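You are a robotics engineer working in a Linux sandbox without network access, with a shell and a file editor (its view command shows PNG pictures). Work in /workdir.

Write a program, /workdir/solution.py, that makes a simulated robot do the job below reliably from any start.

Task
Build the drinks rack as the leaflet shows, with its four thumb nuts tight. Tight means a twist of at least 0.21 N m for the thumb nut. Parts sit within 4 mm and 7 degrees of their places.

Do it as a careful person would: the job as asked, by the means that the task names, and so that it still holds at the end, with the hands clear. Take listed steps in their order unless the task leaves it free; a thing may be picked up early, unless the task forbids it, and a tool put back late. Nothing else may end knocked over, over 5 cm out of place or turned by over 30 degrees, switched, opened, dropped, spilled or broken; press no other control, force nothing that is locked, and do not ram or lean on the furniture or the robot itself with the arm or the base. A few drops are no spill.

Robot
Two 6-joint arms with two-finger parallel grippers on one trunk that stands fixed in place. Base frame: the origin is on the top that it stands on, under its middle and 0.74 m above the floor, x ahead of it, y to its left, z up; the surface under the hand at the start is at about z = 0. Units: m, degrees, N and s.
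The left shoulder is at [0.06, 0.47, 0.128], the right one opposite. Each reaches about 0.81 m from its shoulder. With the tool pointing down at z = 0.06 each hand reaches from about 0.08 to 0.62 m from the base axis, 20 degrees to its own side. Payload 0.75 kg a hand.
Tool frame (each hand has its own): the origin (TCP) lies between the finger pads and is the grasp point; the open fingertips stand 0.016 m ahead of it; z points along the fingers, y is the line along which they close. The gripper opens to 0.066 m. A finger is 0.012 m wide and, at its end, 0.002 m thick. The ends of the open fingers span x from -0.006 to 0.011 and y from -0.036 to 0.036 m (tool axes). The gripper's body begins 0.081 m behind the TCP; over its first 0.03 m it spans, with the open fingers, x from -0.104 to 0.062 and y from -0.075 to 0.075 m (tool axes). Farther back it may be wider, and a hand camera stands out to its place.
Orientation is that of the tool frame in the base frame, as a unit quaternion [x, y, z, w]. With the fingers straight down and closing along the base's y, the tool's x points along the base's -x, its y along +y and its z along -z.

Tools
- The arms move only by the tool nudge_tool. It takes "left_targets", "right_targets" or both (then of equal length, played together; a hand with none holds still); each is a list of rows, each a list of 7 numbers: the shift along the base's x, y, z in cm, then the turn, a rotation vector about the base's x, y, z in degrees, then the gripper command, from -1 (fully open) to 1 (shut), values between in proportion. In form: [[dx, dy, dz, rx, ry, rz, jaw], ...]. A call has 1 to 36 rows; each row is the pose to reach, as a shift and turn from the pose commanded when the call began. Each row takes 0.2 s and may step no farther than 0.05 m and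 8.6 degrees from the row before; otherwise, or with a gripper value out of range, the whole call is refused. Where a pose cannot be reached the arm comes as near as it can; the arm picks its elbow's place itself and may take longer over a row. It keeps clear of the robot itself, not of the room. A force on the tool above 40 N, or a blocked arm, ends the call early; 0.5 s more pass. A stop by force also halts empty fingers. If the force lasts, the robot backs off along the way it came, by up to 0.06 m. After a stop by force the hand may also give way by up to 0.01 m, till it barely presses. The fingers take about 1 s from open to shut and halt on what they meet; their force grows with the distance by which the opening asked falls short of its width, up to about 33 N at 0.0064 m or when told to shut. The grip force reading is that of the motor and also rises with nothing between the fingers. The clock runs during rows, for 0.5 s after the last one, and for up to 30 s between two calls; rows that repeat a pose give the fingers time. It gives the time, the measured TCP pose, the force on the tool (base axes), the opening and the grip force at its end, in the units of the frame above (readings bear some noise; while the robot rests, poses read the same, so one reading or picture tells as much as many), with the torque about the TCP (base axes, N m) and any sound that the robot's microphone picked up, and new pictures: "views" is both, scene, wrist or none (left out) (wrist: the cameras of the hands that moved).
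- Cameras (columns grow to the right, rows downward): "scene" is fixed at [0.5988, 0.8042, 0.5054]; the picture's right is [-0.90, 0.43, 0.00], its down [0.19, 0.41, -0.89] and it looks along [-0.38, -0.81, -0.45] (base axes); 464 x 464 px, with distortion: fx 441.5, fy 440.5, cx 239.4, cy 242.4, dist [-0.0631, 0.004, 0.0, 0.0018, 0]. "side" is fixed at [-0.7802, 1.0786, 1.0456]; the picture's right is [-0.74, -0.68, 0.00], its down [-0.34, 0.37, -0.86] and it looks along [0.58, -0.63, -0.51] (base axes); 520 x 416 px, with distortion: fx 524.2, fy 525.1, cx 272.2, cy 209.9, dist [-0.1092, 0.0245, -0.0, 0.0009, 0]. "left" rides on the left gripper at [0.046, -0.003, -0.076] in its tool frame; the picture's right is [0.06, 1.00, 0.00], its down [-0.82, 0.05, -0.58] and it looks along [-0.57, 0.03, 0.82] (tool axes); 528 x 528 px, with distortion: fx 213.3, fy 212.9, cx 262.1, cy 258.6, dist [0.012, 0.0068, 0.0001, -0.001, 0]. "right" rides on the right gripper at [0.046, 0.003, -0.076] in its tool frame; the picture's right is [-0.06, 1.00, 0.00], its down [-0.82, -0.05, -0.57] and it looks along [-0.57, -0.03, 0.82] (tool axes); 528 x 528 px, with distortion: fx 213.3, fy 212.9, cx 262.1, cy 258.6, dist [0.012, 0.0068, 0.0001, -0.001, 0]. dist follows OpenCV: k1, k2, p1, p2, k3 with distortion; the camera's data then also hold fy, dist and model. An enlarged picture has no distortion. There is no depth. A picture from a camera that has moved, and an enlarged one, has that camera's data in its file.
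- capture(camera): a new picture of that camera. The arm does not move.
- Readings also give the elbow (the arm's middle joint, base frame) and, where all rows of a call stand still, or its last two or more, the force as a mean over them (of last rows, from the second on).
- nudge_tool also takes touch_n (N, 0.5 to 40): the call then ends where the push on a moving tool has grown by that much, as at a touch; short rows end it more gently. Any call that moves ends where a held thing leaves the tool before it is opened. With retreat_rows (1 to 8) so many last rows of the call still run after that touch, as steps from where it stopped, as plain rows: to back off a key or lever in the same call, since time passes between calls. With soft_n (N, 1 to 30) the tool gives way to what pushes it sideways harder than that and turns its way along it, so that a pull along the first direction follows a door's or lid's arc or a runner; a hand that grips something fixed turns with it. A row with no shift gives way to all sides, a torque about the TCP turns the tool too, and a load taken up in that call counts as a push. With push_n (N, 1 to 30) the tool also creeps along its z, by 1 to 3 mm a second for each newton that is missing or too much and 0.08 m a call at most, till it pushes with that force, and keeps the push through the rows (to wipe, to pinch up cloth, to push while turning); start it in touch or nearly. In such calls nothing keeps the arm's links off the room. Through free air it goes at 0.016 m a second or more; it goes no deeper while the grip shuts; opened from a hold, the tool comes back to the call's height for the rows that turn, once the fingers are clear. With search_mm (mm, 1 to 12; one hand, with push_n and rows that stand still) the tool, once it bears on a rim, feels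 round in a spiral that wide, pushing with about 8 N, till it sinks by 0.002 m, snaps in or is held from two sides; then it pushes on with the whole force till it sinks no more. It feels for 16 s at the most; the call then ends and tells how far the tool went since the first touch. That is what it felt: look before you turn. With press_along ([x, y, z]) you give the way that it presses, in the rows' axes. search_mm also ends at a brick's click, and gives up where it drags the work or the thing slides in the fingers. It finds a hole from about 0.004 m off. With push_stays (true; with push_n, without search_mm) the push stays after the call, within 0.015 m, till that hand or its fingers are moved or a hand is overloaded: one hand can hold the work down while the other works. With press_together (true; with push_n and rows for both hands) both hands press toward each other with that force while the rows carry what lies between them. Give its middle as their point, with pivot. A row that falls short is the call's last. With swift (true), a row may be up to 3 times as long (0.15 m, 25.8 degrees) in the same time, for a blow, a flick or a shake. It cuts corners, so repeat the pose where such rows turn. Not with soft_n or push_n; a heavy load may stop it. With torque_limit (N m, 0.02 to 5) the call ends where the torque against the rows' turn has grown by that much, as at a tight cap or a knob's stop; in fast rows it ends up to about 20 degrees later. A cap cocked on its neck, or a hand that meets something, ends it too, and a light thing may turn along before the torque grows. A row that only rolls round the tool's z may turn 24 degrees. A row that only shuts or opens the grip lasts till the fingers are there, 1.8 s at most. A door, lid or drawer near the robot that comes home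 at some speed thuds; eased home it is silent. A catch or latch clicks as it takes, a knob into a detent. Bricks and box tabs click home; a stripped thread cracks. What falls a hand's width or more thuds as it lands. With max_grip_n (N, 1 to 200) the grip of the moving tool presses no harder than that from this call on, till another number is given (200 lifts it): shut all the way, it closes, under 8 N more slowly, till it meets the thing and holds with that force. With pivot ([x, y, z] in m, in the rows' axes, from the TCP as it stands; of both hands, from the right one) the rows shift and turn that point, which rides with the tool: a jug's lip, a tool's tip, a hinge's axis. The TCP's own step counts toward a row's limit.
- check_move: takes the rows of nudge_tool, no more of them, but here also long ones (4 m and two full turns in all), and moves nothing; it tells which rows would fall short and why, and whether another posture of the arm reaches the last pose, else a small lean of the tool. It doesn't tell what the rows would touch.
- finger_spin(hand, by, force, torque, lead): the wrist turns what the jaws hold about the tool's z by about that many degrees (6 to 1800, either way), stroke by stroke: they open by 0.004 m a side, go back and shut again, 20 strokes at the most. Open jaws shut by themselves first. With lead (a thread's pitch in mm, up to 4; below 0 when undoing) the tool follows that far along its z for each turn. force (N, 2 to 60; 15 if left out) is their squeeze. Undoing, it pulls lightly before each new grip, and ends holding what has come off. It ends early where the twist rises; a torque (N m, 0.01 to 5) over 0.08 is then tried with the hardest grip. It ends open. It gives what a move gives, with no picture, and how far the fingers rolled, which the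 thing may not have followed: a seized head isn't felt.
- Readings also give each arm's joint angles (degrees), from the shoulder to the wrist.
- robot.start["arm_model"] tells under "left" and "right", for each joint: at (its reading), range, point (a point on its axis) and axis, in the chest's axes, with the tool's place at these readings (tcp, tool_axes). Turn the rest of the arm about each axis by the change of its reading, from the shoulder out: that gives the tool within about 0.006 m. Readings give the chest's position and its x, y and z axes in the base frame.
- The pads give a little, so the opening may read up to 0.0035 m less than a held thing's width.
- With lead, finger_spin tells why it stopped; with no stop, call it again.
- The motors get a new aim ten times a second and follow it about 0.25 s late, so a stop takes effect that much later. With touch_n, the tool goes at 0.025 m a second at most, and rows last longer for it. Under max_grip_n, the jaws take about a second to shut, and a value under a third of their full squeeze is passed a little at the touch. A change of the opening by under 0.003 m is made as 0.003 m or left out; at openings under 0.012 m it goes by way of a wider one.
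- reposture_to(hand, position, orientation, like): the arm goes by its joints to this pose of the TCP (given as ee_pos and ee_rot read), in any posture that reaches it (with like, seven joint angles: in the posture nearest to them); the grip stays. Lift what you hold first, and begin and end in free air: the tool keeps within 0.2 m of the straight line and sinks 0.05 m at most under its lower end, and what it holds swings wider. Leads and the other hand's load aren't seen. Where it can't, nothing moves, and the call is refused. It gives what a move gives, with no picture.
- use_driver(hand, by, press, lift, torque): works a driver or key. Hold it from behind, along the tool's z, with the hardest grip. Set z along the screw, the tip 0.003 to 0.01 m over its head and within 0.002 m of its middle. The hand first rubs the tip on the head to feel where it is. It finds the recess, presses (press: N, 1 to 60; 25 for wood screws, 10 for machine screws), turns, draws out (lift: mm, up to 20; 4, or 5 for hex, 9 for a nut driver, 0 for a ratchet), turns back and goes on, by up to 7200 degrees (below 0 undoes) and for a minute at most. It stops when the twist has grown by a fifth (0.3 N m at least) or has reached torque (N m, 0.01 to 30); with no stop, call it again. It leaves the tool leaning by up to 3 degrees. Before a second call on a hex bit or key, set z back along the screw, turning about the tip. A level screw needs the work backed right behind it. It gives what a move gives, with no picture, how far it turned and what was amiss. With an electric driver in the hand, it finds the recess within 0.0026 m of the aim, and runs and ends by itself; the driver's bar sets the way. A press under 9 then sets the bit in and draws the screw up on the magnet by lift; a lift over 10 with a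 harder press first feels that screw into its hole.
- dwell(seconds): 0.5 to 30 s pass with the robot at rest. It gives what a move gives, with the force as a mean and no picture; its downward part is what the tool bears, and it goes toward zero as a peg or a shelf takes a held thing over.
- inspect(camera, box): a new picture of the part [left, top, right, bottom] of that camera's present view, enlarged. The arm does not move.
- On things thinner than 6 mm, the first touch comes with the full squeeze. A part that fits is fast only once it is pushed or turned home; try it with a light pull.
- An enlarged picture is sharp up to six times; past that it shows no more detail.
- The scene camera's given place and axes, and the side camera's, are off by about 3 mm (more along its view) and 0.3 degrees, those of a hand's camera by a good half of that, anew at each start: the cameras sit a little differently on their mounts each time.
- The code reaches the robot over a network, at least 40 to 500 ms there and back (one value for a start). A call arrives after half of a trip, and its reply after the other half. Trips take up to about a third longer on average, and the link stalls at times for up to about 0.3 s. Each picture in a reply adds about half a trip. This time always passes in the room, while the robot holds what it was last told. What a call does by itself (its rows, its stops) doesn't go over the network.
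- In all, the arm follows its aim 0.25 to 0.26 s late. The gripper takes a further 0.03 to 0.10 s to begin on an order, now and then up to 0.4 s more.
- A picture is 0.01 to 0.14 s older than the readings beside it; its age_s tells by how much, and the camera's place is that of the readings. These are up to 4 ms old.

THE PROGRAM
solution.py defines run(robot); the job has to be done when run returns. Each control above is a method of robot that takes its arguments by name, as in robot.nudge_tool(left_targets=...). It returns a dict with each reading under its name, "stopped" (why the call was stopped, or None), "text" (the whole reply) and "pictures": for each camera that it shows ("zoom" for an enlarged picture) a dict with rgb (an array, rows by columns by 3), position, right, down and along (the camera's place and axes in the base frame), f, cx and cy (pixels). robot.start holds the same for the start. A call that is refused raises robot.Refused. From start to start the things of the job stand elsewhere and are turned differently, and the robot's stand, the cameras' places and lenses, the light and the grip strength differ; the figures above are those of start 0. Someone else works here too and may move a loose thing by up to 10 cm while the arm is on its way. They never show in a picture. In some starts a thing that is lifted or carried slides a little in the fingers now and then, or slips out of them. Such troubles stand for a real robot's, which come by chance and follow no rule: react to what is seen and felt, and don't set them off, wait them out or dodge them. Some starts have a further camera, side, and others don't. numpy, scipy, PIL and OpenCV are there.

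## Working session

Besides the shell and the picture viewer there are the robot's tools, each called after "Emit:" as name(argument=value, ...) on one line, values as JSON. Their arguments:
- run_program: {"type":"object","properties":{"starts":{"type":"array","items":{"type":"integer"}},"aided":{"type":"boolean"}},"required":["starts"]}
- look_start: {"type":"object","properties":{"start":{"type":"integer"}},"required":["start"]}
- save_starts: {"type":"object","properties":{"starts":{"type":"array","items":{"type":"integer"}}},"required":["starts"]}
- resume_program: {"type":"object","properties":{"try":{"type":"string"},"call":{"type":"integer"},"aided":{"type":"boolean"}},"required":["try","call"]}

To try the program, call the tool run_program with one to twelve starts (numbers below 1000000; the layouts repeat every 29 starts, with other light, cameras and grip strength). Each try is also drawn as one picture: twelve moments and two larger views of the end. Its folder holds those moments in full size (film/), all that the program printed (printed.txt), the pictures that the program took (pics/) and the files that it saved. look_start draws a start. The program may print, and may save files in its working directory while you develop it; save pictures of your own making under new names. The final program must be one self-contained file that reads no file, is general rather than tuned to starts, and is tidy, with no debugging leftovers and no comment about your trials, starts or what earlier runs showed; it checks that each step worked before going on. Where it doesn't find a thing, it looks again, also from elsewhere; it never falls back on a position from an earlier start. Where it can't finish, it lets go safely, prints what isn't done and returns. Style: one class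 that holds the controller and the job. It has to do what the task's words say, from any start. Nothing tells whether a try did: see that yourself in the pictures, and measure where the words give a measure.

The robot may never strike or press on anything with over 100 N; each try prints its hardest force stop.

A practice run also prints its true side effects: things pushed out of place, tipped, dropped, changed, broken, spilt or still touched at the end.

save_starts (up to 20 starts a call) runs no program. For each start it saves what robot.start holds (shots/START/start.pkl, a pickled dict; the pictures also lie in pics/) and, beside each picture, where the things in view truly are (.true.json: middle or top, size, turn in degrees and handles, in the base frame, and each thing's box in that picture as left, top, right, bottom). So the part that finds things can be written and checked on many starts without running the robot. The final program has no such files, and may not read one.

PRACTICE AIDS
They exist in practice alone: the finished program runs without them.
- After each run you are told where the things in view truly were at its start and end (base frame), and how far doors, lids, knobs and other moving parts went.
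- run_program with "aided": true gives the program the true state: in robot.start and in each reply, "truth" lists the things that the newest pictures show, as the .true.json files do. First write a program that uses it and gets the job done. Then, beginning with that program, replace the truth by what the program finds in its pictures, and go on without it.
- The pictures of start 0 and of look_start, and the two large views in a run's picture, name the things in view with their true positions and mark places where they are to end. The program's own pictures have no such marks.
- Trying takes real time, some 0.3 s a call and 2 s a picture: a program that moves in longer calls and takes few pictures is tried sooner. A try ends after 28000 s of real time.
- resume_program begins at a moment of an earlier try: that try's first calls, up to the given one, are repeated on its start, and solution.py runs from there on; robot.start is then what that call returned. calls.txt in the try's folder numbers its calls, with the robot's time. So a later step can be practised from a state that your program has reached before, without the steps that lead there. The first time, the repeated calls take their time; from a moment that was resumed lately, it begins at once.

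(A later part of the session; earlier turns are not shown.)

```bash
cd /workdir; sed -n 1,330p dev/skills.py
```

```text
from search import *
U = np.array([1000] * 3 + [1 / DEG] * 3)

# ---------------------------------------------------------------- figures for looking and handling

# Doubt on a part's pose between the pads, and what is added to it because the part may slide there.
GRIPPED = np.array([1 * MM, .35 * MM, 1.3 * MM, .6 * DEG, 1.7 * DEG, .9 * DEG])
SLIDING = np.array([3 * MM, .1 * MM, 4 * MM, .15 * DEG, 5 * DEG, .15 * DEG])
SEATED = doubts(1, 1, 1.5, 1.5)
# Tool poses from which the left hand (and, mirrored, the right) looks over the table: place, yaw and tilt.
LOOKOUTS = (((.34, .38, .32), 0, 0), ((.29, .14, .30), -30, 5), ((.36, .12, .26), -90, 10), ((.20, .10, .30), -70, 0),
            ((.24, .24, .30), -160, -5), ((.22, .28, .32), 0, -10), ((.44, .30, .27), -10, 5), ((.34, .44, .30), 70, 0))
# Where (mm, in its own axes) the tool may stand before a grip, in the order of liking.
STAND_OFFS = ((-15, 0, -70), (0, 0, -70), (15, 0, -60), (0, 0, -45), (0, 0, -30), (0, 25, -70), (0, -25, -70),
              (-35, 0, -70), (35, 0, -70), (0, 0, -110))
SIGHT = spin(1, -12 * DEG)[:, 2]
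# Flat parts show badly to the hand that holds them, so the other hand looks at their face: its axis.
FACES = dict(divider=1, sign=0, deck=2, **{colour: 0 for colour in TAG_COLOURS})
# Poses that look much the same as the true one: half turns (axis, height of their centre in mm) and shifts.
ALIKE = {kind: [twist(np.r_[0, 0, 0, np.pi * np.eye(3)[axis]], height * MM * UP) for axis, height in turns]
         for kind, turns in dict(nut=[(0, 10)], post=[(0, 70), (0, 80), (0, 90)], deck=[(2, 0)], divider=[(0, 25)],
                                 sign=[(0, 30), (1, 30), (2, 0)], **{c: [(0, 15)] for c in TAG_COLOURS}).items()}
ALIKE['post'] += [pose(.02 * UP), pose(-.02 * UP)]
# Thumb nuts: the fingers' span round one, how far the pads are off the wrist's axis, a turn that passes a lobe,
# the height of one that bears on the deck, its thread's pitch, the wrist's sweep in a stroke, the twist (N m) that
# is asked for, and the rise in the wrist's torque that is aimed at.
NUT_SPAN, OFF_AXIS, LOBE = NUT_WIDTH + .02, 2.5 * MM, 29 * DEG
NUT_SEAT, PITCH, SWEEP, ASKED, TIGHT = (FLOOR - 1.2) * MM, 1 * MM, 290 * DEG, .21, .4


class Skills(Search):
    # ------------------------------------------------------------ guided moves

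    def travel(self, arm, q, corners=None):
        """Takes the arm to the posture q through free air, by the given corners or by a way that it finds."""
        if arm.lost or arm.aim is None:
            with suppress(self.robot.Refused):
                self.reposture(arm, arm.q)
        if corners is None and q is not None:
            corners = self.route(arm, q)
        if corners is None:
            raise RuntimeError('there is no clear way')
        path, step = [arm.q], .04 if self.held(arm) is None else .028
        for corner in corners:
            path += self.between(path[-1], corner, step)
        if (not self.follow(arm, path[1:-1] + [q + share * (path[-2] - q) for share in (.4, .12, 0)])
                and np.linalg.norm((q - arm.q) * JOINT_REACH) > .025):
            raise RuntimeError('the arm was stopped on its way')

    def park(self, arm):
        q = self.posture(arm, pose(arm.shoulder + (.24, -.03 * np.sign(arm.shoulder[1]), .19), pointing(0, 0)))
        if np.abs(q - arm.q).max() > .1:
            self.travel(arm, q)

    def glide(self, arm, T, step=.008, push=None, free=True):
        """Takes the tool straight to T, or leaned as little as it takes to get there."""
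        T = self.eased(arm, T)
        path = None if T is None else self.line(arm, self.where(arm), T, step)
        if path is None:
            raise RuntimeError('a place is out of reach')
        if not self.follow(arm, path, push, free) and free and push is None:
            raise RuntimeError('the hand was stopped on its way')

    def miss(self, arm, T, point):
        """How far a point (in the tool's frame) and the tool's axes are from where they are with the tool at T."""
        now = self.where(arm)
        return np.r_[apply(now, point) - apply(T, point), turn_of(now @ inverse(T))]

    def line_up(self, arm, T, back, point, within=.7 * MM, turned=.8 * DEG, short=np.inf):
        """Nears T from the side of back in short steps, so that no joint turns round, until it ends in line."""
        for attempt in range(3):
            for distance in (.015, .010, .005, 0)[attempt == 0:]:
                self.glide(arm, pose(distance * back) @ T)
            miss = self.miss(arm, self.eased(arm, T), point)
            self.log('  lined up', miss * U)
            if (np.linalg.norm(np.cross(miss[:3], back)) < within and np.linalg.norm(miss[3:]) < turned
                    and abs(miss[:3] @ back) < short):
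                return

    def set_fingers(self, arm, opening):
        arm.opening = float(np.clip(opening, 0, FULL_OPEN))
        self.play(arm, [self.resting_aim(arm) if arm.rest is None else arm.rest] * 6)

    # ------------------------------------------------------------ looking

    def go_and_see(self, arm, targets, distance, tilts=(0, 20, 40), liking=lambda sight: 0):
        """Takes a free hand to where its camera sees some things or points best, from a direction that is liked."""
        centre = np.mean([(t if isinstance(t, np.ndarray) else self.corners(t)).mean(0) for t in targets], 0)
        room, choices = self.obstacles(arm), []
        for yaw, tilt, away in product(range(0, 360, 20), tilts, distance * np.array([1, 1.3, 1.65, 2.1])):
            axes = pointing(yaw * DEG, tilt * DEG)
            T = pose(centre - axes @ (away * SIGHT + arm.mount[:3, 3]), axes)
            q = self.posture(arm, T, 3 * DEG)
            if q is not None and self.clearance(arm, q, room, FULL_OPEN) > .03:
                sight = np.mean([self.seen(arm, T, target) for target in targets]) + liking(axes @ SIGHT)
                choices.append((1.3 * sight - away - .3 * (away > 2 * distance) - .02 * np.abs(q - arm.q).sum(), q))
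        for _, q in sorted(choices, key=lambda choice: -choice[0])[:3]:
            arm.opening = FULL_OPEN
            if (corners := self.route(arm, q, [.022])) is not None:
                self.travel(arm, q, corners)
                return True
        return False

    def watch(self, arm, thing, *more, earlier=()):
        """Takes a free hand to where it sees a thing from the side: before its face, or else unlike earlier cameras."""
        corners = self.corners(thing)
        face = self.where(thing)[:3, FACES[thing.kind]] if thing.kind in FACES else np.zeros(3)
        used = [unit(corners.mean(0) - camera[:3, 3]) for camera in earlier]

        def liking(sight):
            facing = sight @ face if thing.kind == 'sign' else abs(sight @ face)
            return (.2 if used else .8) * facing - 3 * sum(max(sight @ way - .75, 0) for way in used)

        return self.go_and_see(arm, [thing, *more], .12 + .45 * np.ptp(corners, axis=0).max(), (12, 25, 38, 50), liking)

    def nearest_arm(self, point):
        return self.left if point[1] > 0 else self.right

    def seek(self, thing):
        """Looks for a lost thing in or on the place that it was bound for, and round where it came down."""
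        errand, last = thing.errand, thing.last[:3, 3]
        arm = self.nearest_arm(last)
        if (thing.fallen and errand is not None and errand.parent is not None
                and np.hypot(*((self.where(errand.parent) @ errand.slot)[:3, 3] - last)[:2]) < .05):
            axis, angle = (0, 13) if thing.kind in TAG_COLOURS else (0, 4) if thing.kind == 'sign' else (1, 8)
            more = [(-1, 0)] if thing.kind == 'nut' else [(1, 2), (1, -2)] * (thing.kind in TAG_COLOURS)
            guesses = [raised(errand.slot, share * DEPTH[thing.kind]) @ pose(axes=spin(axis, tilt * angle * DEG))
                       for share, tilt in [(1, 0), (0, 0), (.5, 1), (.5, -1), *more]]
            for eye in (arm, self.other(arm)):
                self.believe(thing, guesses[0], doubts(4, 2.5, 3, 3), errand.parent)
                self.park(self.other(eye))
                if self.watch(eye, thing):
                    if self.measure(self.photograph(eye, self.corners(thing), .04), thing, guesses[1:], least=.65):
                        self.log('check', thing)
                        return
            thing.T = thing.parent = None
        radius, steep, views = .09, .3, ((arm, self.floor(last), .25), (arm, 0, .34))
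        if thing is self.deck:
            radius, steep, views = .17, .8, ((arm, 0, .4), (self.other(arm), 0, .4))
        for eye, level, distance in views:
            ring = np.array([(*last[:2], level) + spin(2, a) @ (radius, 0, .01) for a in np.arange(8) * np.pi / 4])
            if thing.T is None:
                self.park(self.other(eye))
                if self.go_and_see(eye, [ring], distance, liking=lambda sight: -steep * sight[2]):
                    self.scan(eye)

    def scan(self, arm):
        """Looks round from where the hand is, and follows up any sign of a fallen part."""
        view = self.look_round(arm)
        fallen = {thing.kind: thing for thing in self.everything if thing.T is None and thing.fallen}
        for thing, clue in [(thing, self.clues(view, thing)) for thing in fallen.values()]:
            if not self.hunt(thing, [clue]):
                thing.T = None

    def hunt(self, thing, clues):
        """Adds pictures from other sides until they agree on a fallen part's pose and its edges show there."""
        eye, fewest = None, 160 if thing.kind == 'post' else 40
        while True:
            T, score = self.tumbled_guess(thing, clues)
            marked = self.marked_poses(clues[-1]) if thing.kind == 'post' and score < .1 else []
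            T, *guesses = marked + [T] + [T @ S for S in ALIKE[thing.kind]]
            self.believe(thing, T, doubts(4, 8, 8, 5) if marked else doubts(3, 3, 5, 5))
            if eye is not None and self.in_the_open(thing):
                view = self.photograph(eye, self.corners(thing), .025)
                if self.measure(view, thing, guesses, least=.65, count=fewest):
                    self.log('FOUND', thing.kind, apply(thing.T, middle_of(thing)) * 1000, thing.T[:3, 2])
                    self.log('check', thing)
                    return True
            if score < .025 and not marked or len(clues) > 3:
                return False
            eye = self.nearest_arm(T[:3, 3] * (-1 if len(clues) == 3 and abs(T[1, 3]) < .2 else 1))
            self.park(self.other(eye))
            if not self.watch(eye, thing, earlier=[clue.camera for clue in clues]):
                return False
            view, thing.T = self.photograph(eye, self.corners(thing), .07), None
            for plate in (self.base, self.tray):
                self.measure(view, plate, count=100)
            clues.append(self.clues(view, thing))

    def survey(self, wanted, thorough=False):
        """Looks from one place after another, until the wanted things are known."""
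        def found():
            return all(self.known(thing) for thing in wanted)

        for thing in wanted:
            if thing.T is None and thing.last is not None:
                self.seek(thing)
        for jitter, arm in product((0, 1), self.arms):
            side = np.sign(arm.shoulder[1])
            for thing in wanted:
                thing.fallen |= bool(jitter) and thing.T is None and thing.last is not None
            for k, (place, yaw, tilt) in enumerate(LOOKOUTS):
                if found() and not (thorough and not jitter and k < 5):
                    break
                x, y, z, turned = jitter * self.random.uniform((-.07, -.07, 0, -50), (.07, .07, .05, 50))
                axes = pointing((side * yaw + turned) * DEG, tilt * DEG)
                q = self.posture(arm, pose(np.multiply(place, (1, side, 1)) + (x, y, z), axes))
                self.park(self.other(arm))
                if q is not None and self.clearance(arm, q, self.obstacles(arm), FULL_OPEN) > .015:
                    arm.opening = FULL_OPEN
                    self.travel(arm, q)
                    self.scan(arm)
        if not found():
            raise RuntimeError('not found: ' + ', '.join(name_of(t) for t in wanted if not self.known(t)))

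    def letter_is_upright(self, view, tag):
        """Whether the letter, which is printed toward a tag's top, shows at the believed end."""
        T = inverse(self.camera(view.arm)) @ self.where(tag)
        y, z = np.meshgrid(np.arange(-12, 12, .25), np.arange(4, 26.1, .25))
        points = apply(T, np.dstack([0 * y - 5.8 * np.sign(T[:3, 3] @ T[:3, 0]), y, z]) * MM)
        pixels = project(view, points).astype(np.float32)
        pale = cv2.remap(view.image.min(2) / view.image.max(2), pixels[..., 0], pixels[..., 1], cv2.INTER_LINEAR)
        self.log('  letter', z[pale >= (np.median(pale) + pale.max()) / 2].mean() - z.mean())
        return z[pale >= (np.median(pale) + pale.max()) / 2].mean() > z.mean()

    def orient(self, view, thing):
        """Chooses among the poses that look alike. True if the believed one was wrong."""
        believed = thing.T
        if thing.kind in TAG_COLOURS:
            merits = [self.letter_is_upright(view, thing), .5]
        elif thing.kind == 'divider':
            merits = [self.where(thing)[2, 2], 0]
        else:
            merits = []
            for thing.T in [believed] + [believed @ S for S in ALIKE[thing.kind]]:
                fit = self.compare(view, thing)
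                merits.append(fit.count * (fit.score - .5) + 3 * (thing.T is believed))
        self.log('  merits', np.array(merits, float))
        thing.T = believed
        if np.argmax(merits):
            turned = believed @ ALIKE[thing.kind][np.argmax(merits) - 1]
            self.believe(thing, turned, doubts(1.5, 1.5, 2, 2), thing.parent)
            self.measure(view, thing, least=.45)
        return np.argmax(merits) > 0

    def examine(self, thing):
        """Takes another look at a fallen part, and tells which way round it lies."""
        if thing.parent is None:
            eye = self.nearest_arm(self.where(thing)[:3, 3])
            self.park(self.other(eye))
            self.watch(eye, thing)
            self.loosen(thing, doubts(1.5, 1.5, 2, 2))
            view = self.photograph(eye, self.corners(thing))
            if not self.measure(view, thing, least=.5):
                self.distrust(thing)
                raise RuntimeError(f'the {name_of(thing)} is not where it seemed to be')
            self.orient(view, thing)
            self.log('EXAMINED', thing.kind, apply(thing.T, middle_of(thing)) * 1000, thing.T[:3, 2])
            self.log('check', thing)
        thing.fallen = False

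    def gauge(self, arm, thing, view=None):
        """Measures how a thing sits in the fingers, where it may have slid down. False if it doesn't show."""
        if view is None:
            view = self.photograph(arm, self.corners(thing), .02)
        self.loosen(thing, SLIDING, pose(PAD))
        down = -self.where(arm)[2, :3] * [1, 0, 1]
        lengths = dict(nut=(.006,), deck=(.007,)).get(thing.kind, (.007, .014, .021, .028))
        if thing is self.deck:
            self.loosen(thing, doubts(0, 0, .5, .5), pose(PAD))
        shown = self.measure(view, thing, [pose(down * length) @ thing.T for length in lengths], enough=.8)
        self.log('check', thing)
        self.log('  in hand', untwist(thing.T @ arm.grip.T, PAD) * U)
        return shown

    def trace_post(self, arm, post):
        """Has the other hand look at a held post that shows badly: it may have slid far in the fingers, or swung."""
        eye, before, astray = self.other(arm), post.T, post.astray
        if self.watch(eye, post):
            self.track(self.photograph(eye), self.base)
            guesses = [twist(np.r_[0, 0, 0, 0, swing * DEG, 0], PAD) @ before @ pose(-length * MM * UP)
                       for swing in sorted(range(-60, 61, 12), key=abs) for length in range(-20, 71, 10)]
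            view = self.photograph(eye, self.corners(post), .06)
            astray &= not self.measure(view, post, guesses, least=.65, count=100, enough=.88)
            self.log('  TRACED', astray, untwist(post.T @ arm.grip.T, PAD) * U)
        if astray:
            raise RuntimeError('the post does not show in the fingers')
        if np.linalg.norm(turn_of(post.T @ inverse(before))) > 10 * DEG:
            raise RuntimeError('the post has swung in the fingers')

    def surroundings(self, parent, slot):
        """Points round a place on the rack."""
        if np.abs(slot[:2, 3]).max() < MM:
            return apply(self.where(parent), np.array([(*at, z) for at in CORNERS for z in (46, 90, 130)]) * MM)
        ticks = (-.05, 0, .05)
        return apply(self.where(parent), np.clip(slot[:3, 3] + list(product(ticks, ticks, (.008,))),
                                                 parent.shape.low, parent.shape.high))

    def take_aim(self, eye, arm, thing, parent, near):
        """Measures a held thing and the part of the rack that it goes into."""
        if parent is not None and thing is not self.deck:
            self.track(self.photograph(arm, near, .03), parent)
        if eye is arm:
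            if not self.gauge(arm, thing) and thing.kind == 'post' and parent is not None:
                self.trace_post(arm, thing)
            return
        view = self.photograph(eye, np.r_[near, self.corners(thing)], .02)
        self.track(view, parent)
        for post in self.things:
            if thing is self.deck and post.kind == 'post':
                self.measure(view, post)
        self.gauge(arm, thing, view)
        self.measure(self.photograph(arm, self.corners(thing), .02), thing)
        self.log('  in hand 2', untwist(thing.T @ arm.grip.T, PAD) * U)

    # ------------------------------------------------------------ handling

    def locate(self, arm, thing):
        """Measures a thing that is about to be taken; drops it from what is known if it isn't there."""
        leaning = np.abs(self.where(thing)[2, :3]).max() < .99
        self.loosen(thing, doubts(2.5, 1.5, 4, 4) if leaning else
                    doubts(2.5, .2, .3, 4) if thing.parent is None else doubts(.4, .1, .3, .3))
        view = self.photograph(arm, self.corners(thing), .03)
        if thing.parent is not None:
            self.track(view, thing.parent)
        if not self.measure(view, thing, least=.45 if leaning else .5):
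            self.lose(thing, fallen=self.where(thing)[2, 2] < .99 or self.where(thing)[2, 3] > .006)
            raise RuntimeError(f'the {name_of(thing)} is not where it was')
        self.log('check', thing)

    def approach(self, arm, thing, grip):
        """A clear posture short of a grip, from which the thing is looked at."""
        T, room, best = self.where(thing) @ grip.T, self.obstacles(arm, both=False), (-np.inf, None)
        for back in STAND_OFFS:
            above = self.eased(arm, T @ pose(np.array(back) * MM))
            if above is not None and best[0] < 4 * MM:
                q = self.posture(arm, above)
                best = max(best, (self.clearance(arm, q, room, FULL_OPEN), q), key=lambda entry: entry[0])
        return best[1]
```

```bash
cd /workdir; sed -n 330,620p dev/skills.py
```

```text
    def move_aside(self, thing):
        """Takes a part for which there is no plan to a free spot, held in whatever way it can be, if any."""
        pinch = self.pinch(thing)
        if pinch is None:
            return False
        arm, grip = pinch.arm, pinch.grip
        self.log('PINCH', thing.kind, arm.name, grip.tilt, round(grip.width, 3), round(pinch.cost, 1), pinch.place[:3, 3], apply(grip.T, PAD) * 1000, pinch.opening)
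        self.park(self.other(arm))
        arm.opening, arm.grip = FULL_OPEN, grip
        self.travel(arm, self.approach(arm, thing, grip))
        self.locate(arm, thing)
        arm.opening = pinch.opening
        self.glide(arm, self.where(thing) @ grip.T @ pose((0, 0, -.04)), free=False)
        self.locate(arm, thing)
        here = self.where(thing)
        T = here @ grip.T
        self.line_up(arm, T @ pose((0, 0, -.018)), -T[:3, 2], PAD, within=1.2 * MM, turned=1.5 * DEG)
        for back in (.008, 0):
            self.glide(arm, T @ pose((0, 0, -back)), .004, free=False)
        self.log('  before', self.miss(arm, T, PAD) * U)
        self.set_fingers(arm, 0)
        self.log('  pinched', arm.width, self.miss(arm, T, PAD) * U)
        grip.width = max(arm.width + MM, 5 * MM)
        if not self.holds(arm):
            raise RuntimeError(f'the fingers missed the {name_of(thing)}')
        to_tool, here = inverse(self.where(arm)), here @ grip.settling
        self.believe(thing, to_tool @ here, doubts(2, .5, 1, 10), arm, to_tool @ pose(here[:3, 3]))
        thing.origin, thing.errand = (None, here), None
        self.glide(arm, raised(self.where(arm) @ pose((0, 0, -.02)), .02), free=False)
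        self.put(arm, thing, None, pinch.place)
        return True

    def take(self, arm, thing, grip):
        """Closes the fingers on a thing, which may be in the other hand. Gives the tool's pose."""
        arm.opening, arm.grip = FULL_OPEN, grip
        self.travel(arm, self.approach(arm, thing, grip))
        if thing.parent is self.other(arm):
            self.measure(self.photograph(arm, self.corners(thing), .03), thing, least=.7)
            T, arm.opening = self.where(thing) @ grip.T, min(grip.width + .018, FULL_OPEN)
        else:
            self.locate(arm, thing)
            T = self.where(thing) @ grip.T
            arm.opening = self.fits(arm, T, grip, self.obstacles(arm, [thing], both=False)) or grip.width + .01
        self.glide(arm, T @ pose((0, 0, -.028)))
        if thing.parent is None:
            self.locate(arm, thing)
            T = self.where(thing) @ grip.T
        self.line_up(arm, T @ pose((0, 0, -.006)), -T[:3, 2], PAD, within=1.2 * MM, turned=1.5 * DEG)
        self.glide(arm, T, free=False)
        self.set_fingers(arm, 0)
        self.log('  gripped', arm.width, arm.squeeze, self.miss(arm, T, PAD) * U)
        if not self.holds(arm):
            raise RuntimeError(f'the fingers missed the {name_of(thing)}')
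        off = untwist(inverse(self.where(arm)) @ T, PAD) * [1, 0, 1, 0, 1, 0]
        self.believe(thing, twist(off, PAD) @ inverse(grip.T), GRIPPED, arm, pose(PAD))
        return T

    def pick(self, arm, thing, grip):
        parent = thing.parent
        T = self.take(arm, thing, grip)
        thing.origin = parent, inverse(self.where(parent)) @ T @ inverse(grip.T)
        self.glide(arm, raised(T, DEPTH[thing.kind]), .006, free=False)
        self.glide(arm, raised(T, DEPTH[thing.kind] + .025), .012, free=False)
        if thing.kind not in ('divider', 'sign'):
            self.gauge(arm, thing)

    def hand_over(self, thing, plan):
        """Passes a held thing to the other hand, which takes it by its usual grip."""
        giver, taker = plan.take.arm, plan.put.arm
        self.travel(giver, self.posture(giver, plan.meeting @ plan.take.grip.T))
        self.gauge(giver, thing)
        if self.watch(taker, thing):
            view = self.photograph(taker, self.corners(thing), .03)
            self.gauge(giver, thing, view)
            believed = thing.T
            if thing.kind in ('sign', 'post', 'nut') and self.orient(view, thing):
                thing.origin = thing.origin[0], thing.origin[1] @ inverse(believed) @ thing.T
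                raise RuntimeError(f'the {name_of(thing)} is the other way round')
        self.take(taker, thing, plan.put.grip)
        thing.origin = thing.errand.parent, thing.errand.slot
        self.let_go(giver)
        self.park(giver)

    def let_go(self, arm):
        self.set_fingers(arm, max(arm.opening, arm.width + .013))
        self.glide(arm, self.where(arm) @ pose((0, 0, -.03)), free=False)
        self.glide(arm, self.where(arm) @ pose((0, 0, -.035)), .015, free=False)

    def lower(self, arm, thing):
        """Takes a held thing that has nowhere to go straight down to what lies below, to be left there."""
        room, load = self.obstacles(arm), self.load(arm)
        postures = (self.posture(arm, raised(self.where(arm), -depth)) for depth in np.arange(.004, .5, .004))
        path = takewhile(lambda q: q is not None and self.clearance(arm, q, room, arm.width, load) > -MM, postures)
        self.follow(arm, [arm.q, *path], free=False)
        self.lose(thing, fallen=True)

    def end_on(self, arm, hover):
        """A way that brings the deck lengthwise over the posts, where a fall would leave it face up; or None."""
        along = self.base.T[:3, 1]
        offset = along @ (self.where(arm) - hover)[:3, 3]
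        path = self.line(arm, pose(np.sign(offset) * .35 * along) @ hover, hover, .045) if abs(offset) > .2 else None
        room, load = self.obstacles(arm), self.load(arm)
        if path is None or any(self.clearance(arm, q, room, arm.width, load) < .006 for q in path):
            return None
        corners = self.route(arm, path[0])
        self.log('END ON', corners is not None)
        return corners and corners + path[1:]

    def put(self, arm, thing, parent, slot):
        """Sets a held thing into its slot on parent, or down on the table, and lets go of it."""
        depth, eye, drift = DEPTH[thing.kind], arm, np.zeros(3)
        near = None if parent is None else self.surroundings(parent, slot)
        fine = (.4 * MM, .2 * DEG) if thing is self.deck else (.7 * MM, 1 * DEG)

        def tool(height):
            return pose(drift + height * UP) @ self.where(parent) @ slot @ inverse(thing.T)

        def miss():
            return self.miss(arm, tool(0), thing.T[:3, 3])

        def short():
            feet = np.c_[CORNERS, [FLOOR] * 4] * MM if thing is self.deck else np.zeros((1, 3))
            return max(self.miss(arm, tool(0), point)[2] for point in apply(thing.T, feet))

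        hover = self.eased(arm, tool(depth + .028))
        if hover is None:
            raise RuntimeError('a place is out of reach')
        corners = self.end_on(arm, hover) if thing is self.deck and parent is not None else None
        self.travel(arm, self.posture(arm, hover), corners)
        for attempt in range(8 if thing.kind == 'nut' else 5):
            if eye is arm and parent is not None and (thing.kind in FACES or attempt == 2):
                if self.watch(self.other(arm), thing, near):
                    eye = self.other(arm)
            if attempt in (2, 4) and parent is not None:
                self.loosen(self.base, doubts(2, 0, 0, .5))
                self.track(self.photograph(eye), parent)
            self.take_aim(eye, arm, thing, parent, near)
            if eye is not arm:
                self.glide(arm, tool(depth + .018))
                self.take_aim(eye, arm, thing, parent, near)
            if parent is not None:
                self.line_up(arm, tool(depth + .004), UP, thing.T[:3, 3], *fine)
            for push in (None, -5 * UP):
                self.glide(arm, tool(max(depth - .007, 0)), .004, free=False, push=push)
                self.log('  entered', miss() * U, self.reply[arm.name + '_ft_force'])
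                if miss()[2] < depth - .003:
                    self.glide(arm, tool(0), .005, push=-4 * UP)
                    self.log('  seated', miss() * U, self.reply[arm.name + '_ft_force'])
                    break
            self.take_aim(eye, arm, thing, parent, near)
            self.log('  short', miss() * U)
            tipped = thing.kind == 'nut' and parent is not None and np.linalg.norm(miss()[3:5]) > 5 * DEG
            if short() < (.009 if thing is self.deck else .003) and not tipped:
                break
            if thing.kind == 'nut':
                drift = spin(2, attempt * 144 * DEG)[0] * (1.5 if attempt < 5 else .7) * MM
            else:
                drift = np.clip(drift + miss()[:3], -1.5 * MM, 1.5 * MM) * [1, 1, 0] * (attempt % 2 == 0)
            self.glide(arm, raised(self.where(arm), .03) if tipped else tool(depth + .028), free=False)
            if tipped:
                raise RuntimeError('the nut has tipped in the fingers')
        else:
            raise RuntimeError(f'the {name_of(thing)} does not go in')
        self.believe(thing, slot, SEATED, parent)
        self.let_go(arm)
        self.confirm(thing, None if eye is arm and thing.kind in FACES else eye)

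    @staticmethod
    def sits(thing, slot):
        off = untwist(inverse(slot) @ thing.T, middle_of(thing))
        return (max(np.hypot(*off[:2]), off[2]) < 3.2 * MM
                and np.linalg.norm(off[3:5] if thing.kind == 'nut' else off[3:]) < 6 * DEG)

    def confirm(self, thing, eye=None):
        """Makes sure that a thing sits where it is believed to; looks from elsewhere before it says otherwise."""
        parent, slot, seen = thing.parent, thing.T, None
        nearest = self.nearest_arm(self.where(thing)[:3, 3])
        for attempt, eye in list(enumerate((eye, nearest, self.other(nearest))))[eye is None:]:
            self.believe(thing, slot, SEATED, parent)
            if attempt:
                self.park(self.other(eye))
                if not self.watch(eye, thing):
                    continue
            view = self.photograph(eye, self.corners(thing), .03)
            if parent is not None:
                self.track(view, parent)
            if self.measure(view, thing, [raised(slot, .005)] * (thing.kind in FACES)):
                seen = thing.T
                self.log('check', thing)
                self.log('  placed', untwist(inverse(slot) @ thing.T, middle_of(thing)) * U)
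                if parent is None or self.sits(thing, slot):
                    return
        if seen is None:
            self.lose(thing, fallen=True)
        else:
            self.believe(thing, seen, SEATED, parent)
        raise RuntimeError(f'the {name_of(thing)} does not sit in its place')

    # ------------------------------------------------------------ nuts

    def roll(self, arm, angle, step=6 * DEG, **options):
        """Turns the wrist until it reads angle, nodding so that a gripped nut stays in place. False if stopped."""
        aim, nod = arm.rest if arm.aim is None else arm.aim, OFF_AXIS / HAND * (arm.opening == 0)
        arm.rest = np.r_[arm.rest[:5], angle]
        angles = np.linspace(arm.q[5], angle, int(abs(angle - arm.q[5]) / step) + 2)[1:]
        aims = [np.r_[aim[:4], aim[4] + nod * (np.cos(aim[5]) - np.cos(a)), a] for a in angles]
        return self.play(arm, aims, **options)

    def wrist_torque(self, arm):
        return -self.where(arm)[:3, 2] @ self.reply[arm.name + '_ft_torque']

    def grip_nut(self, arm, nut):
        """Takes hold of a nut on its stud, with the wrist turned back. False if it didn't show there."""
        def tool(height):
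            foot = self.where(nut)[:3, 3] + max(NUT_SEAT + 2 * MM - nut.T[2, 3], 0) * UP
            axes = pointing(np.arctan2(*(foot - arm.shoulder)[1::-1]), 0) @ spin(2, -SWEEP / 2)
            return pose(foot + (height + .0125) * UP - axes @ (OFF_AXIS, 0, PAD[2]), axes)

        def miss():
            return self.miss(arm, tool(0), PAD)[:3]

        arm.opening = NUT_SPAN
        if np.linalg.norm(miss()) > .03:
            self.travel(arm, self.posture(arm, self.eased(arm, tool(.04))))
            self.glide(arm, tool(.015))
        else:
            if miss()[2] < -2 * MM:
                self.glide(arm, raised(self.where(arm), .015), free=False)
            self.roll(arm, -SWEEP / 2, 16 * DEG)
        self.loosen(self.base, doubts(.8, 0, 0, .2))
        self.loosen(nut, doubts(.3, .4, .5, 0))
        if not self.measure(self.photograph(arm, self.corners(nut), .02), nut, least=.45):
            self.let_go(arm)
            self.confirm(nut, arm)
            return False
        highest = 4 * MM if nut.T[2, 3] > NUT_SEAT + MM else 2.5 * MM
        if np.hypot(*miss()[:2]) > 1.5 * MM or not -2.5 * MM < miss()[2] < highest:
            self.line_up(arm, tool(0), UP, PAD, 1.2 * MM, 2 * DEG, 1.8 * MM)
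        self.set_fingers(arm, 0)
        if nut.T[2, 3] > NUT_SEAT + 4.5 * MM:
            self.glide(arm, raised(self.where(arm), -1.5 * MM), push=-4 * UP)
        self.log('  SCREW height', round(nut.T[2, 3] * 1000 - FLOOR, 2), 'miss', self.miss(arm, tool(0), PAD) * U, arm.width, arm.squeeze)
        return True

    def wrench(self, arm, nut):
        """One stroke on a gripped nut; gives the highest twist that it bore over two steps running.

        Near the deck the wrist goes in small steps, as its torque is only read well at rest. The stroke ends at the
        aim, or where the twist falls off because the fingers have slid over one of the nut's lobes."""
        slack = (nut.T[2, 3] - NUT_SEAT - .6 * MM) / PITCH * 2 * np.pi
        start, width, twists, most = arm.q[5], arm.width, [0], 0
        while arm.q[5] < SWEEP / 2 - 5 * DEG and self.holds(arm) and arm.width > width - MM:
            free = min(start + slack, SWEEP / 2)
            loose = twists[-1] < .07 and most < .18 and (slack > 0 or arm.q[5] > start + LOBE)
            if loose and len(twists) > 1 and free > arm.q[5] + 20 * DEG:
                if not self.roll(arm, free, torque_limit=.1):
                    slack = 0
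                    continue
                arm.idle.append(self.wrist_torque(arm))
            else:
                self.roll(arm, arm.q[5] + (12 if loose else 4) * DEG)
            twists.append(self.wrist_torque(arm) - np.median(arm.idle))
            most = max(most, np.mean(twists[-2:]))
            self.log('    twist', round((arm.q[5] - start) / DEG), round(twists[-1], 3), arm.width, np.round(self.reply[arm.name + '_ft_force'], 0), round(np.median(arm.idle), 3))
            if most > TIGHT or most > max(.18, np.mean(twists[-2:]) + .06) and arm.q[5] > start + LOBE:
                break
        nut.T = raised(nut.T, -PITCH * (arm.q[5] - start) / (2 * np.pi))
        self.set_fingers(arm, NUT_SPAN)
        return most

    def tighten(self, arm, nut):
        """Runs a nut down its stud and pulls it tight: to the aim, or several times as hard as the fingers can."""
        self.park(self.other(arm))
        if np.linalg.norm((self.where(arm) - self.where(nut))[:3, 3]) > .1:
            if self.go_and_see(arm, [nut], .16, (0, 20)):
                self.track(self.photograph(arm), self.deck)
        twists = []
        for _ in range(20):
            if self.grip_nut(arm, nut):
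                twists.append(self.wrench(arm, nut))
                surplus = sum(max(most - ASKED, 0) for most in twists)
                if surplus > TIGHT - ASKED and nut.T[2, 3] < NUT_SEAT + 1.5 * MM:
                    self.loosen(self.base, doubts(1.5, 0, 0, .6))
                    self.let_go(arm)
                    print(f'A thumb nut is tight: it bears {max(twists):.2f} N m.')
                    return
        raise RuntimeError('a nut does not get tight')
```

```bash
cd /workdir; cat dev/job.py; cat tmp/tail_pinch.py; cat dev/build.py
```

```text
from skills import *


class Job(Skills):
    def __init__(self, robot):
        self.wake_up(robot)
        self.furnish()
        self.base, self.deck, self.tray, self.leaflet = map(self.new_thing, ('base', 'deck', 'tray', 'leaflet'))
        for kind, places in (('divider', TRAY_DIVIDERS), ('post', TRAY_POSTS), ('sign', [(0, 0)])):
            for at in places:
                self.new_thing(kind, pose(np.r_[at, 8] * MM), doubts(.5, .1, .3, .5), self.tray)
        for kind in TAG_COLOURS + ('nut',) * 4:
            self.new_thing(kind)
        self.deck_home = None
        self.write_steps()

    # ------------------------------------------------------------ the job

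    def write_steps(self):
        base, deck = self.base, self.deck
        steps = ([(kind, base, (*at, FLOOR)) for kind, at in zip(TAG_COLOURS[:3], TAG_SLOTS)]
                 + [('divider', base, (*at, FLOOR)) for at in DIVIDER_SLOTS]
                 + [('post', base, (*at, FLOOR)) for at in CORNERS]
                 + [('check', base, (0, 0, 0)), ('deck', base, (0, 0, 153))]
                 + [('nut', deck, (*at, FLOOR + 6)) for at in CORNERS]
                 + [('second round', deck, (0, 0, 0)), ('sign', deck, (*SIGN_SLOT, FLOOR))]
                 + [('divider', deck, (*at, FLOOR)) for at in DIVIDER_SLOTS]
                 + [(kind, deck, (*at, FLOOR)) for kind, at in zip(TAG_COLOURS[3:], TAG_SLOTS)]
                 + [('check', deck, (0, 0, 0))])
        self.steps = [Record(kind=kind, parent=parent, slot=pose(np.array(at) * MM), thing=None, done=False, tries=0)
                      for kind, parent, at in steps]

    def goals(self, step):
        turns = TURNS.get(step.kind, 2)
        return [self.where(step.parent) @ step.slot @ pose(axes=spin(2, 2 * np.pi * k / turns)) for k in range(turns)]

    def spare(self, kinds):
        return [thing for thing in self.everything
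                if thing.kind in kinds and not any(thing is step.thing for step in self.steps)]

    def carry(self, thing, plan, parent):
        """Takes a thing to the planned place on parent, or on the table."""
        self.log('PLAN', thing.kind, plan.take.arm.name, plan.put.arm.name, 'tilt', plan.take.grip.tilt, round(plan.take.grip.width, 3), round(plan.cost, 1), parent is None, self.where(thing)[:3, 3] * 1000, plan.place[:3, 3] * 1000)
        thing.errand = Record(arm=plan.put.arm, parent=parent, slot=inverse(self.where(parent)) @ plan.place)
        try:
            self.park(self.other(plan.take.arm))
            self.pick(plan.take.arm, thing, plan.take.grip)
            if plan.put.arm is not plan.take.arm:
                self.hand_over(thing, plan)
            self.put(plan.put.arm, thing, parent, thing.errand.slot)
            if parent is not None and thing.kind in ('divider', 'sign'):
                self.straighten(plan.put.arm, thing, plan.put.grip)
        except Exception:
            plan.put.grip.cost += .7
            raise

    def straighten(self, arm, card, grip):
        """Sets a card in anew, twice at the most, if it has tipped against the wall of its slot."""
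        parent, slot = card.errand.parent, card.errand.slot
        for _ in range(2):
            top = apply(inverse(slot) @ card.T, card.shape.high * UP)
            self.log('  TOP', card.kind, top * 1000)
            if abs(top[FACES[card.kind]]) < 2 * MM:
                return
            self.log('STRAIGHTEN', card.kind)
            self.park(self.other(arm))
            self.pick(arm, card, grip)
            self.put(arm, card, parent, slot)

    def find(self, things):
        """Makes sure that it is known where the things are, and which way up."""
        self.survey(things)
        for thing in things:
            if thing.fallen:
                self.examine(thing)

    def bring_forward(self):
        """Takes the small parts that the rack is going to hide to the table's front."""
        for thing in self.spare(SMALL):
            self.find([thing])
            x, y, _ = (inverse(self.base.T) @ self.where(thing))[:3, 3]
            if x > .05 and abs(y) < .2:
                plan = self.plan(thing, list(islice(self.halts(thing), 72)))
                if plan is not None:
                    self.carry(thing, plan, None)

    def fetch(self, step):
        """Takes a spare part to the step's place, or to a halt on its way there."""
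        spare = self.spare([step.kind])
        self.find([step.parent] + spare)
        slots = [inverse(self.where(step.parent)) @ goal for goal in self.goals(step)]
        for thing in spare:
            if thing.parent is step.parent and any(self.sits(thing, slot) for slot in slots):
                thing.errand.slot = next(slot for slot in slots if self.sits(thing, slot))
                self.confirm(thing)
                step.thing = thing
                return
        for group in filter(None, ([thing for thing in spare if self.out_of_order(thing)], spare)):
            plans = [(plan, thing) for thing in group if (plan := self.plan(thing, self.goals(step))) is not None]
            if plans:
                break
            if self.move_aside(group[self.random.integers(len(group))]):
                return
        else:
            for thing in filter(self.out_of_order, spare):
                if thing.last is not None:
                    self.distrust(thing)
            raise RuntimeError(f'the {name_of(step)} is out of reach')
        plan, thing = min(plans, key=lambda entry: entry[0].cost)
        self.carry(thing, plan, None if plan.halt else step.parent)
        if not plan.halt:
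            step.thing = thing

    def on_rack(self, thing):
        """Whether a spare part lies on the rack, where it is in the way."""
        return (np.abs((inverse(self.base.T) @ self.where(thing))[:2, 3]) < self.base.shape.high[:2]).all()

    def out_of_order(self, thing):
        """Whether a spare part lies where or as it shouldn't, so that it is to be taken first."""
        return self.on_rack(thing) or thing.parent is None and (thing.kind not in SMALL or thing.T[2, 2] < .9)

    def clear_rack(self):
        """Takes the deck, if it has fallen among the lower parts, by way of the posts back to where it lay."""
        deck = self.deck
        self.find([deck])
        if deck.parent is None and self.on_rack(deck):
            seats = self.goals(next(step for step in self.steps if step.kind == 'deck'))
            for goals, parent in ((seats, self.base), ([self.deck_home], None)):
                plan = self.plan(deck, goals)
                if plan is not None:
                    self.carry(deck, plan, None if plan.halt else parent)
        elif self.deck_home is None:
            self.deck_home = deck.T

    def check(self, parent):
        """Looks over the parts that stand on a plate, and takes up the step of any that has left its place again."""
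        for step in self.steps:
            if step.parent is parent and step.done and step.thing is not None and step.kind not in ('deck', 'nut'):
                thing = step.thing
                self.believe(thing, thing.errand.slot, SEATED, parent)
                near = [arm for arm in self.arms if self.seen(arm, self.where(arm), thing) > .4
                        and np.linalg.norm((self.camera(arm) - self.where(thing))[:3, 3]) < .3]
                step.thing, step.done = None, False
                self.confirm(thing, near[0] if near else None)
                step.thing, step.done = thing, True

    def carry_out(self, step):
        if step.kind == 'check':
            self.clear_rack()
            if step.parent is self.deck or self.deck.parent is None:
                self.check(step.parent)
            step.done = True
            return
        if step.kind == 'second round':
            # Each nut pulls the deck down and so eases its neighbours: all are gone over once more.
            for earlier in self.steps:
                earlier.done &= earlier.kind != 'nut'
            step.done = True
            return
        if step.kind == 'post':
            self.bring_forward()
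        if step.thing is None or step.thing.T is None:
            step.thing = None
            self.fetch(step)
        if step.thing is not None:
            if step.kind == 'nut':
                self.tighten(step.thing.errand.arm, step.thing)
            step.done = True

    def recover(self):
        """After a mishap: puts back what a hand holds, draws the hands back and doubts where the plates are."""
        for arm in self.arms:
            thing = self.held(arm)
            try:
                if thing is not None:
                    self.put(arm, thing, *self.refuge(arm, thing))
            except Exception as trouble:
                self.log('TROUBLE in recovery', trouble)
                print(f'The {name_of(thing)} cannot be put back: {trouble}.')
            try:
                if self.held(arm) is not None:
                    self.lower(arm, thing)
                if self.clearance(arm, arm.q, self.obstacles(arm), arm.width) < .02 or arm.opening < .01:
                    self.let_go(arm)
            except Exception as trouble:
                self.log('TROUBLE in recovery', trouble)
                print(f'The {arm.name} hand cannot draw back: {trouble}.')
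                arm.lost = True
        for thing in (self.base, self.tray):
            if thing.T is not None:
                self.loosen(thing, doubts(2, 0, 0, 1))
        for step in self.steps:
            if step.kind == 'check' and self.deck.fallen:
                step.done = False

    def build(self):
        """Goes through the leaflet's steps in order, trying each again until it has worked."""
        surveyed = False
        while (step := next((step for step in self.steps if not step.done), None)) and step.tries < 14:
            step.tries += 1
            try:
                if not surveyed:
                    surveyed = True
                    self.survey(self.everything, thorough=True)
                self.carry_out(step)
            except Exception as trouble:
                self.log('TROUBLE', trouble)
                print(f'Trying again: {trouble}.')
                self.recover()
            if step.done:
                self.caution = 0
                self.log('step')
        for arm in self.arms:
            try:
                self.park(arm)
            except Exception as trouble:
                print(f'The {arm.name} hand stays where it is: {trouble}.')
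        left = [f'{name_of(step)} on the {step.parent.kind}' for step in self.steps if not step.done]
        print('Not done: ' + ', '.join(left) + '.' if left else 'The rack is built.')
def run(robot):
    s=X(Spy(robot))
    try:
        s.survey(s.everything,thorough=True)
        def rad(t): return min(np.hypot(*(s.where(t)[:2,3]-a.shoulder[:2])) for a in s.arms)
        tag=min((t for t in s.everything if t.kind in TAG_COLOURS),key=rad)
        for k in range(4):
            try:
                s.find([tag]); print(tag.kind,'r',round(rad(tag)*1000,1),'caution',s.caution)
                if rad(tag)>.15: break
                print('aside',s.move_aside(tag))
            except RuntimeError as e: print('TROUBLE',e); s.say('TROUBLE',e); s.recover()
        for a in s.arms: s.park(a)
    except Exception: s.say(traceback.format_exc()); print(traceback.format_exc()); s.save()
"""build.py final|debug [tail-file] : joins the modules into /workdir/solution.py"""
import sys,re,os
D='/workdir/dev/'; mode=sys.argv[1]; out=os.environ.get('OUT','/workdir/solution.py')
tops,bodies=[],[]
for m in 'geom shapes sight core plan search skills job'.split():
    s=open(D+m+'.py').read(); s=re.sub(r'^from (geom|shapes|sight|core|plan|search|skills) import \*\n','',s,flags=re.M)
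    s=re.sub(r'^U = .*\n','',s,flags=re.M)
    k=re.search(r'^class \w+(\(\w+\))?:\n',s,flags=re.M)
    tops.append((s[:k.start()] if k else s).strip('\n'))
    if k: bodies.append(s[k.end():].strip('\n'))
init=re.match(r'(.*?)\n\n(?=    # ---)',bodies[-1],flags=re.S); bodies[-1]=bodies[-1][init.end():]; bodies.insert(0,init.group(1))
head=open(D+'head.txt').read()
text=head+'\n\n\n'.join(t for t in tops if t)+'\n\n\nclass RackBuilder:\n    """Keeps a picture of the table and of its own errors, and builds the rack step by step."""\n\n'+'\n\n'.join(bodies)+'\n'
if mode=='final':
    text=text.replace("    def log(self, *a):\n        pass\n\n","")
    text=re.sub(r'^ *self\.log\(.*\n','',text,flags=re.M)
    text=re.sub(r'^.*# LOG\n','',text,flags=re.M)
    text+='\n\ndef run(robot):\n    RackBuilder(robot).build()\n'
else:
    text="import os; os.environ['OMP_NUM_THREADS']=os.environ['OPENBLAS_NUM_THREADS']='1'\n"+text+open(D+'devlog.py').read().replace('from job import *','import traceback')+'\nclass X(Log,RackBuilder): pass\ncv2.setNumThreads(1)\n'
    text+=open(sys.argv[2]).read() if len(sys.argv)>2 else '''def run(robot):
    s=X(Spy(robot))
    try: s.build()
    except Exception: s.say(traceback.format_exc()); s.save()
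'''
open(out,'w').write(text)
```

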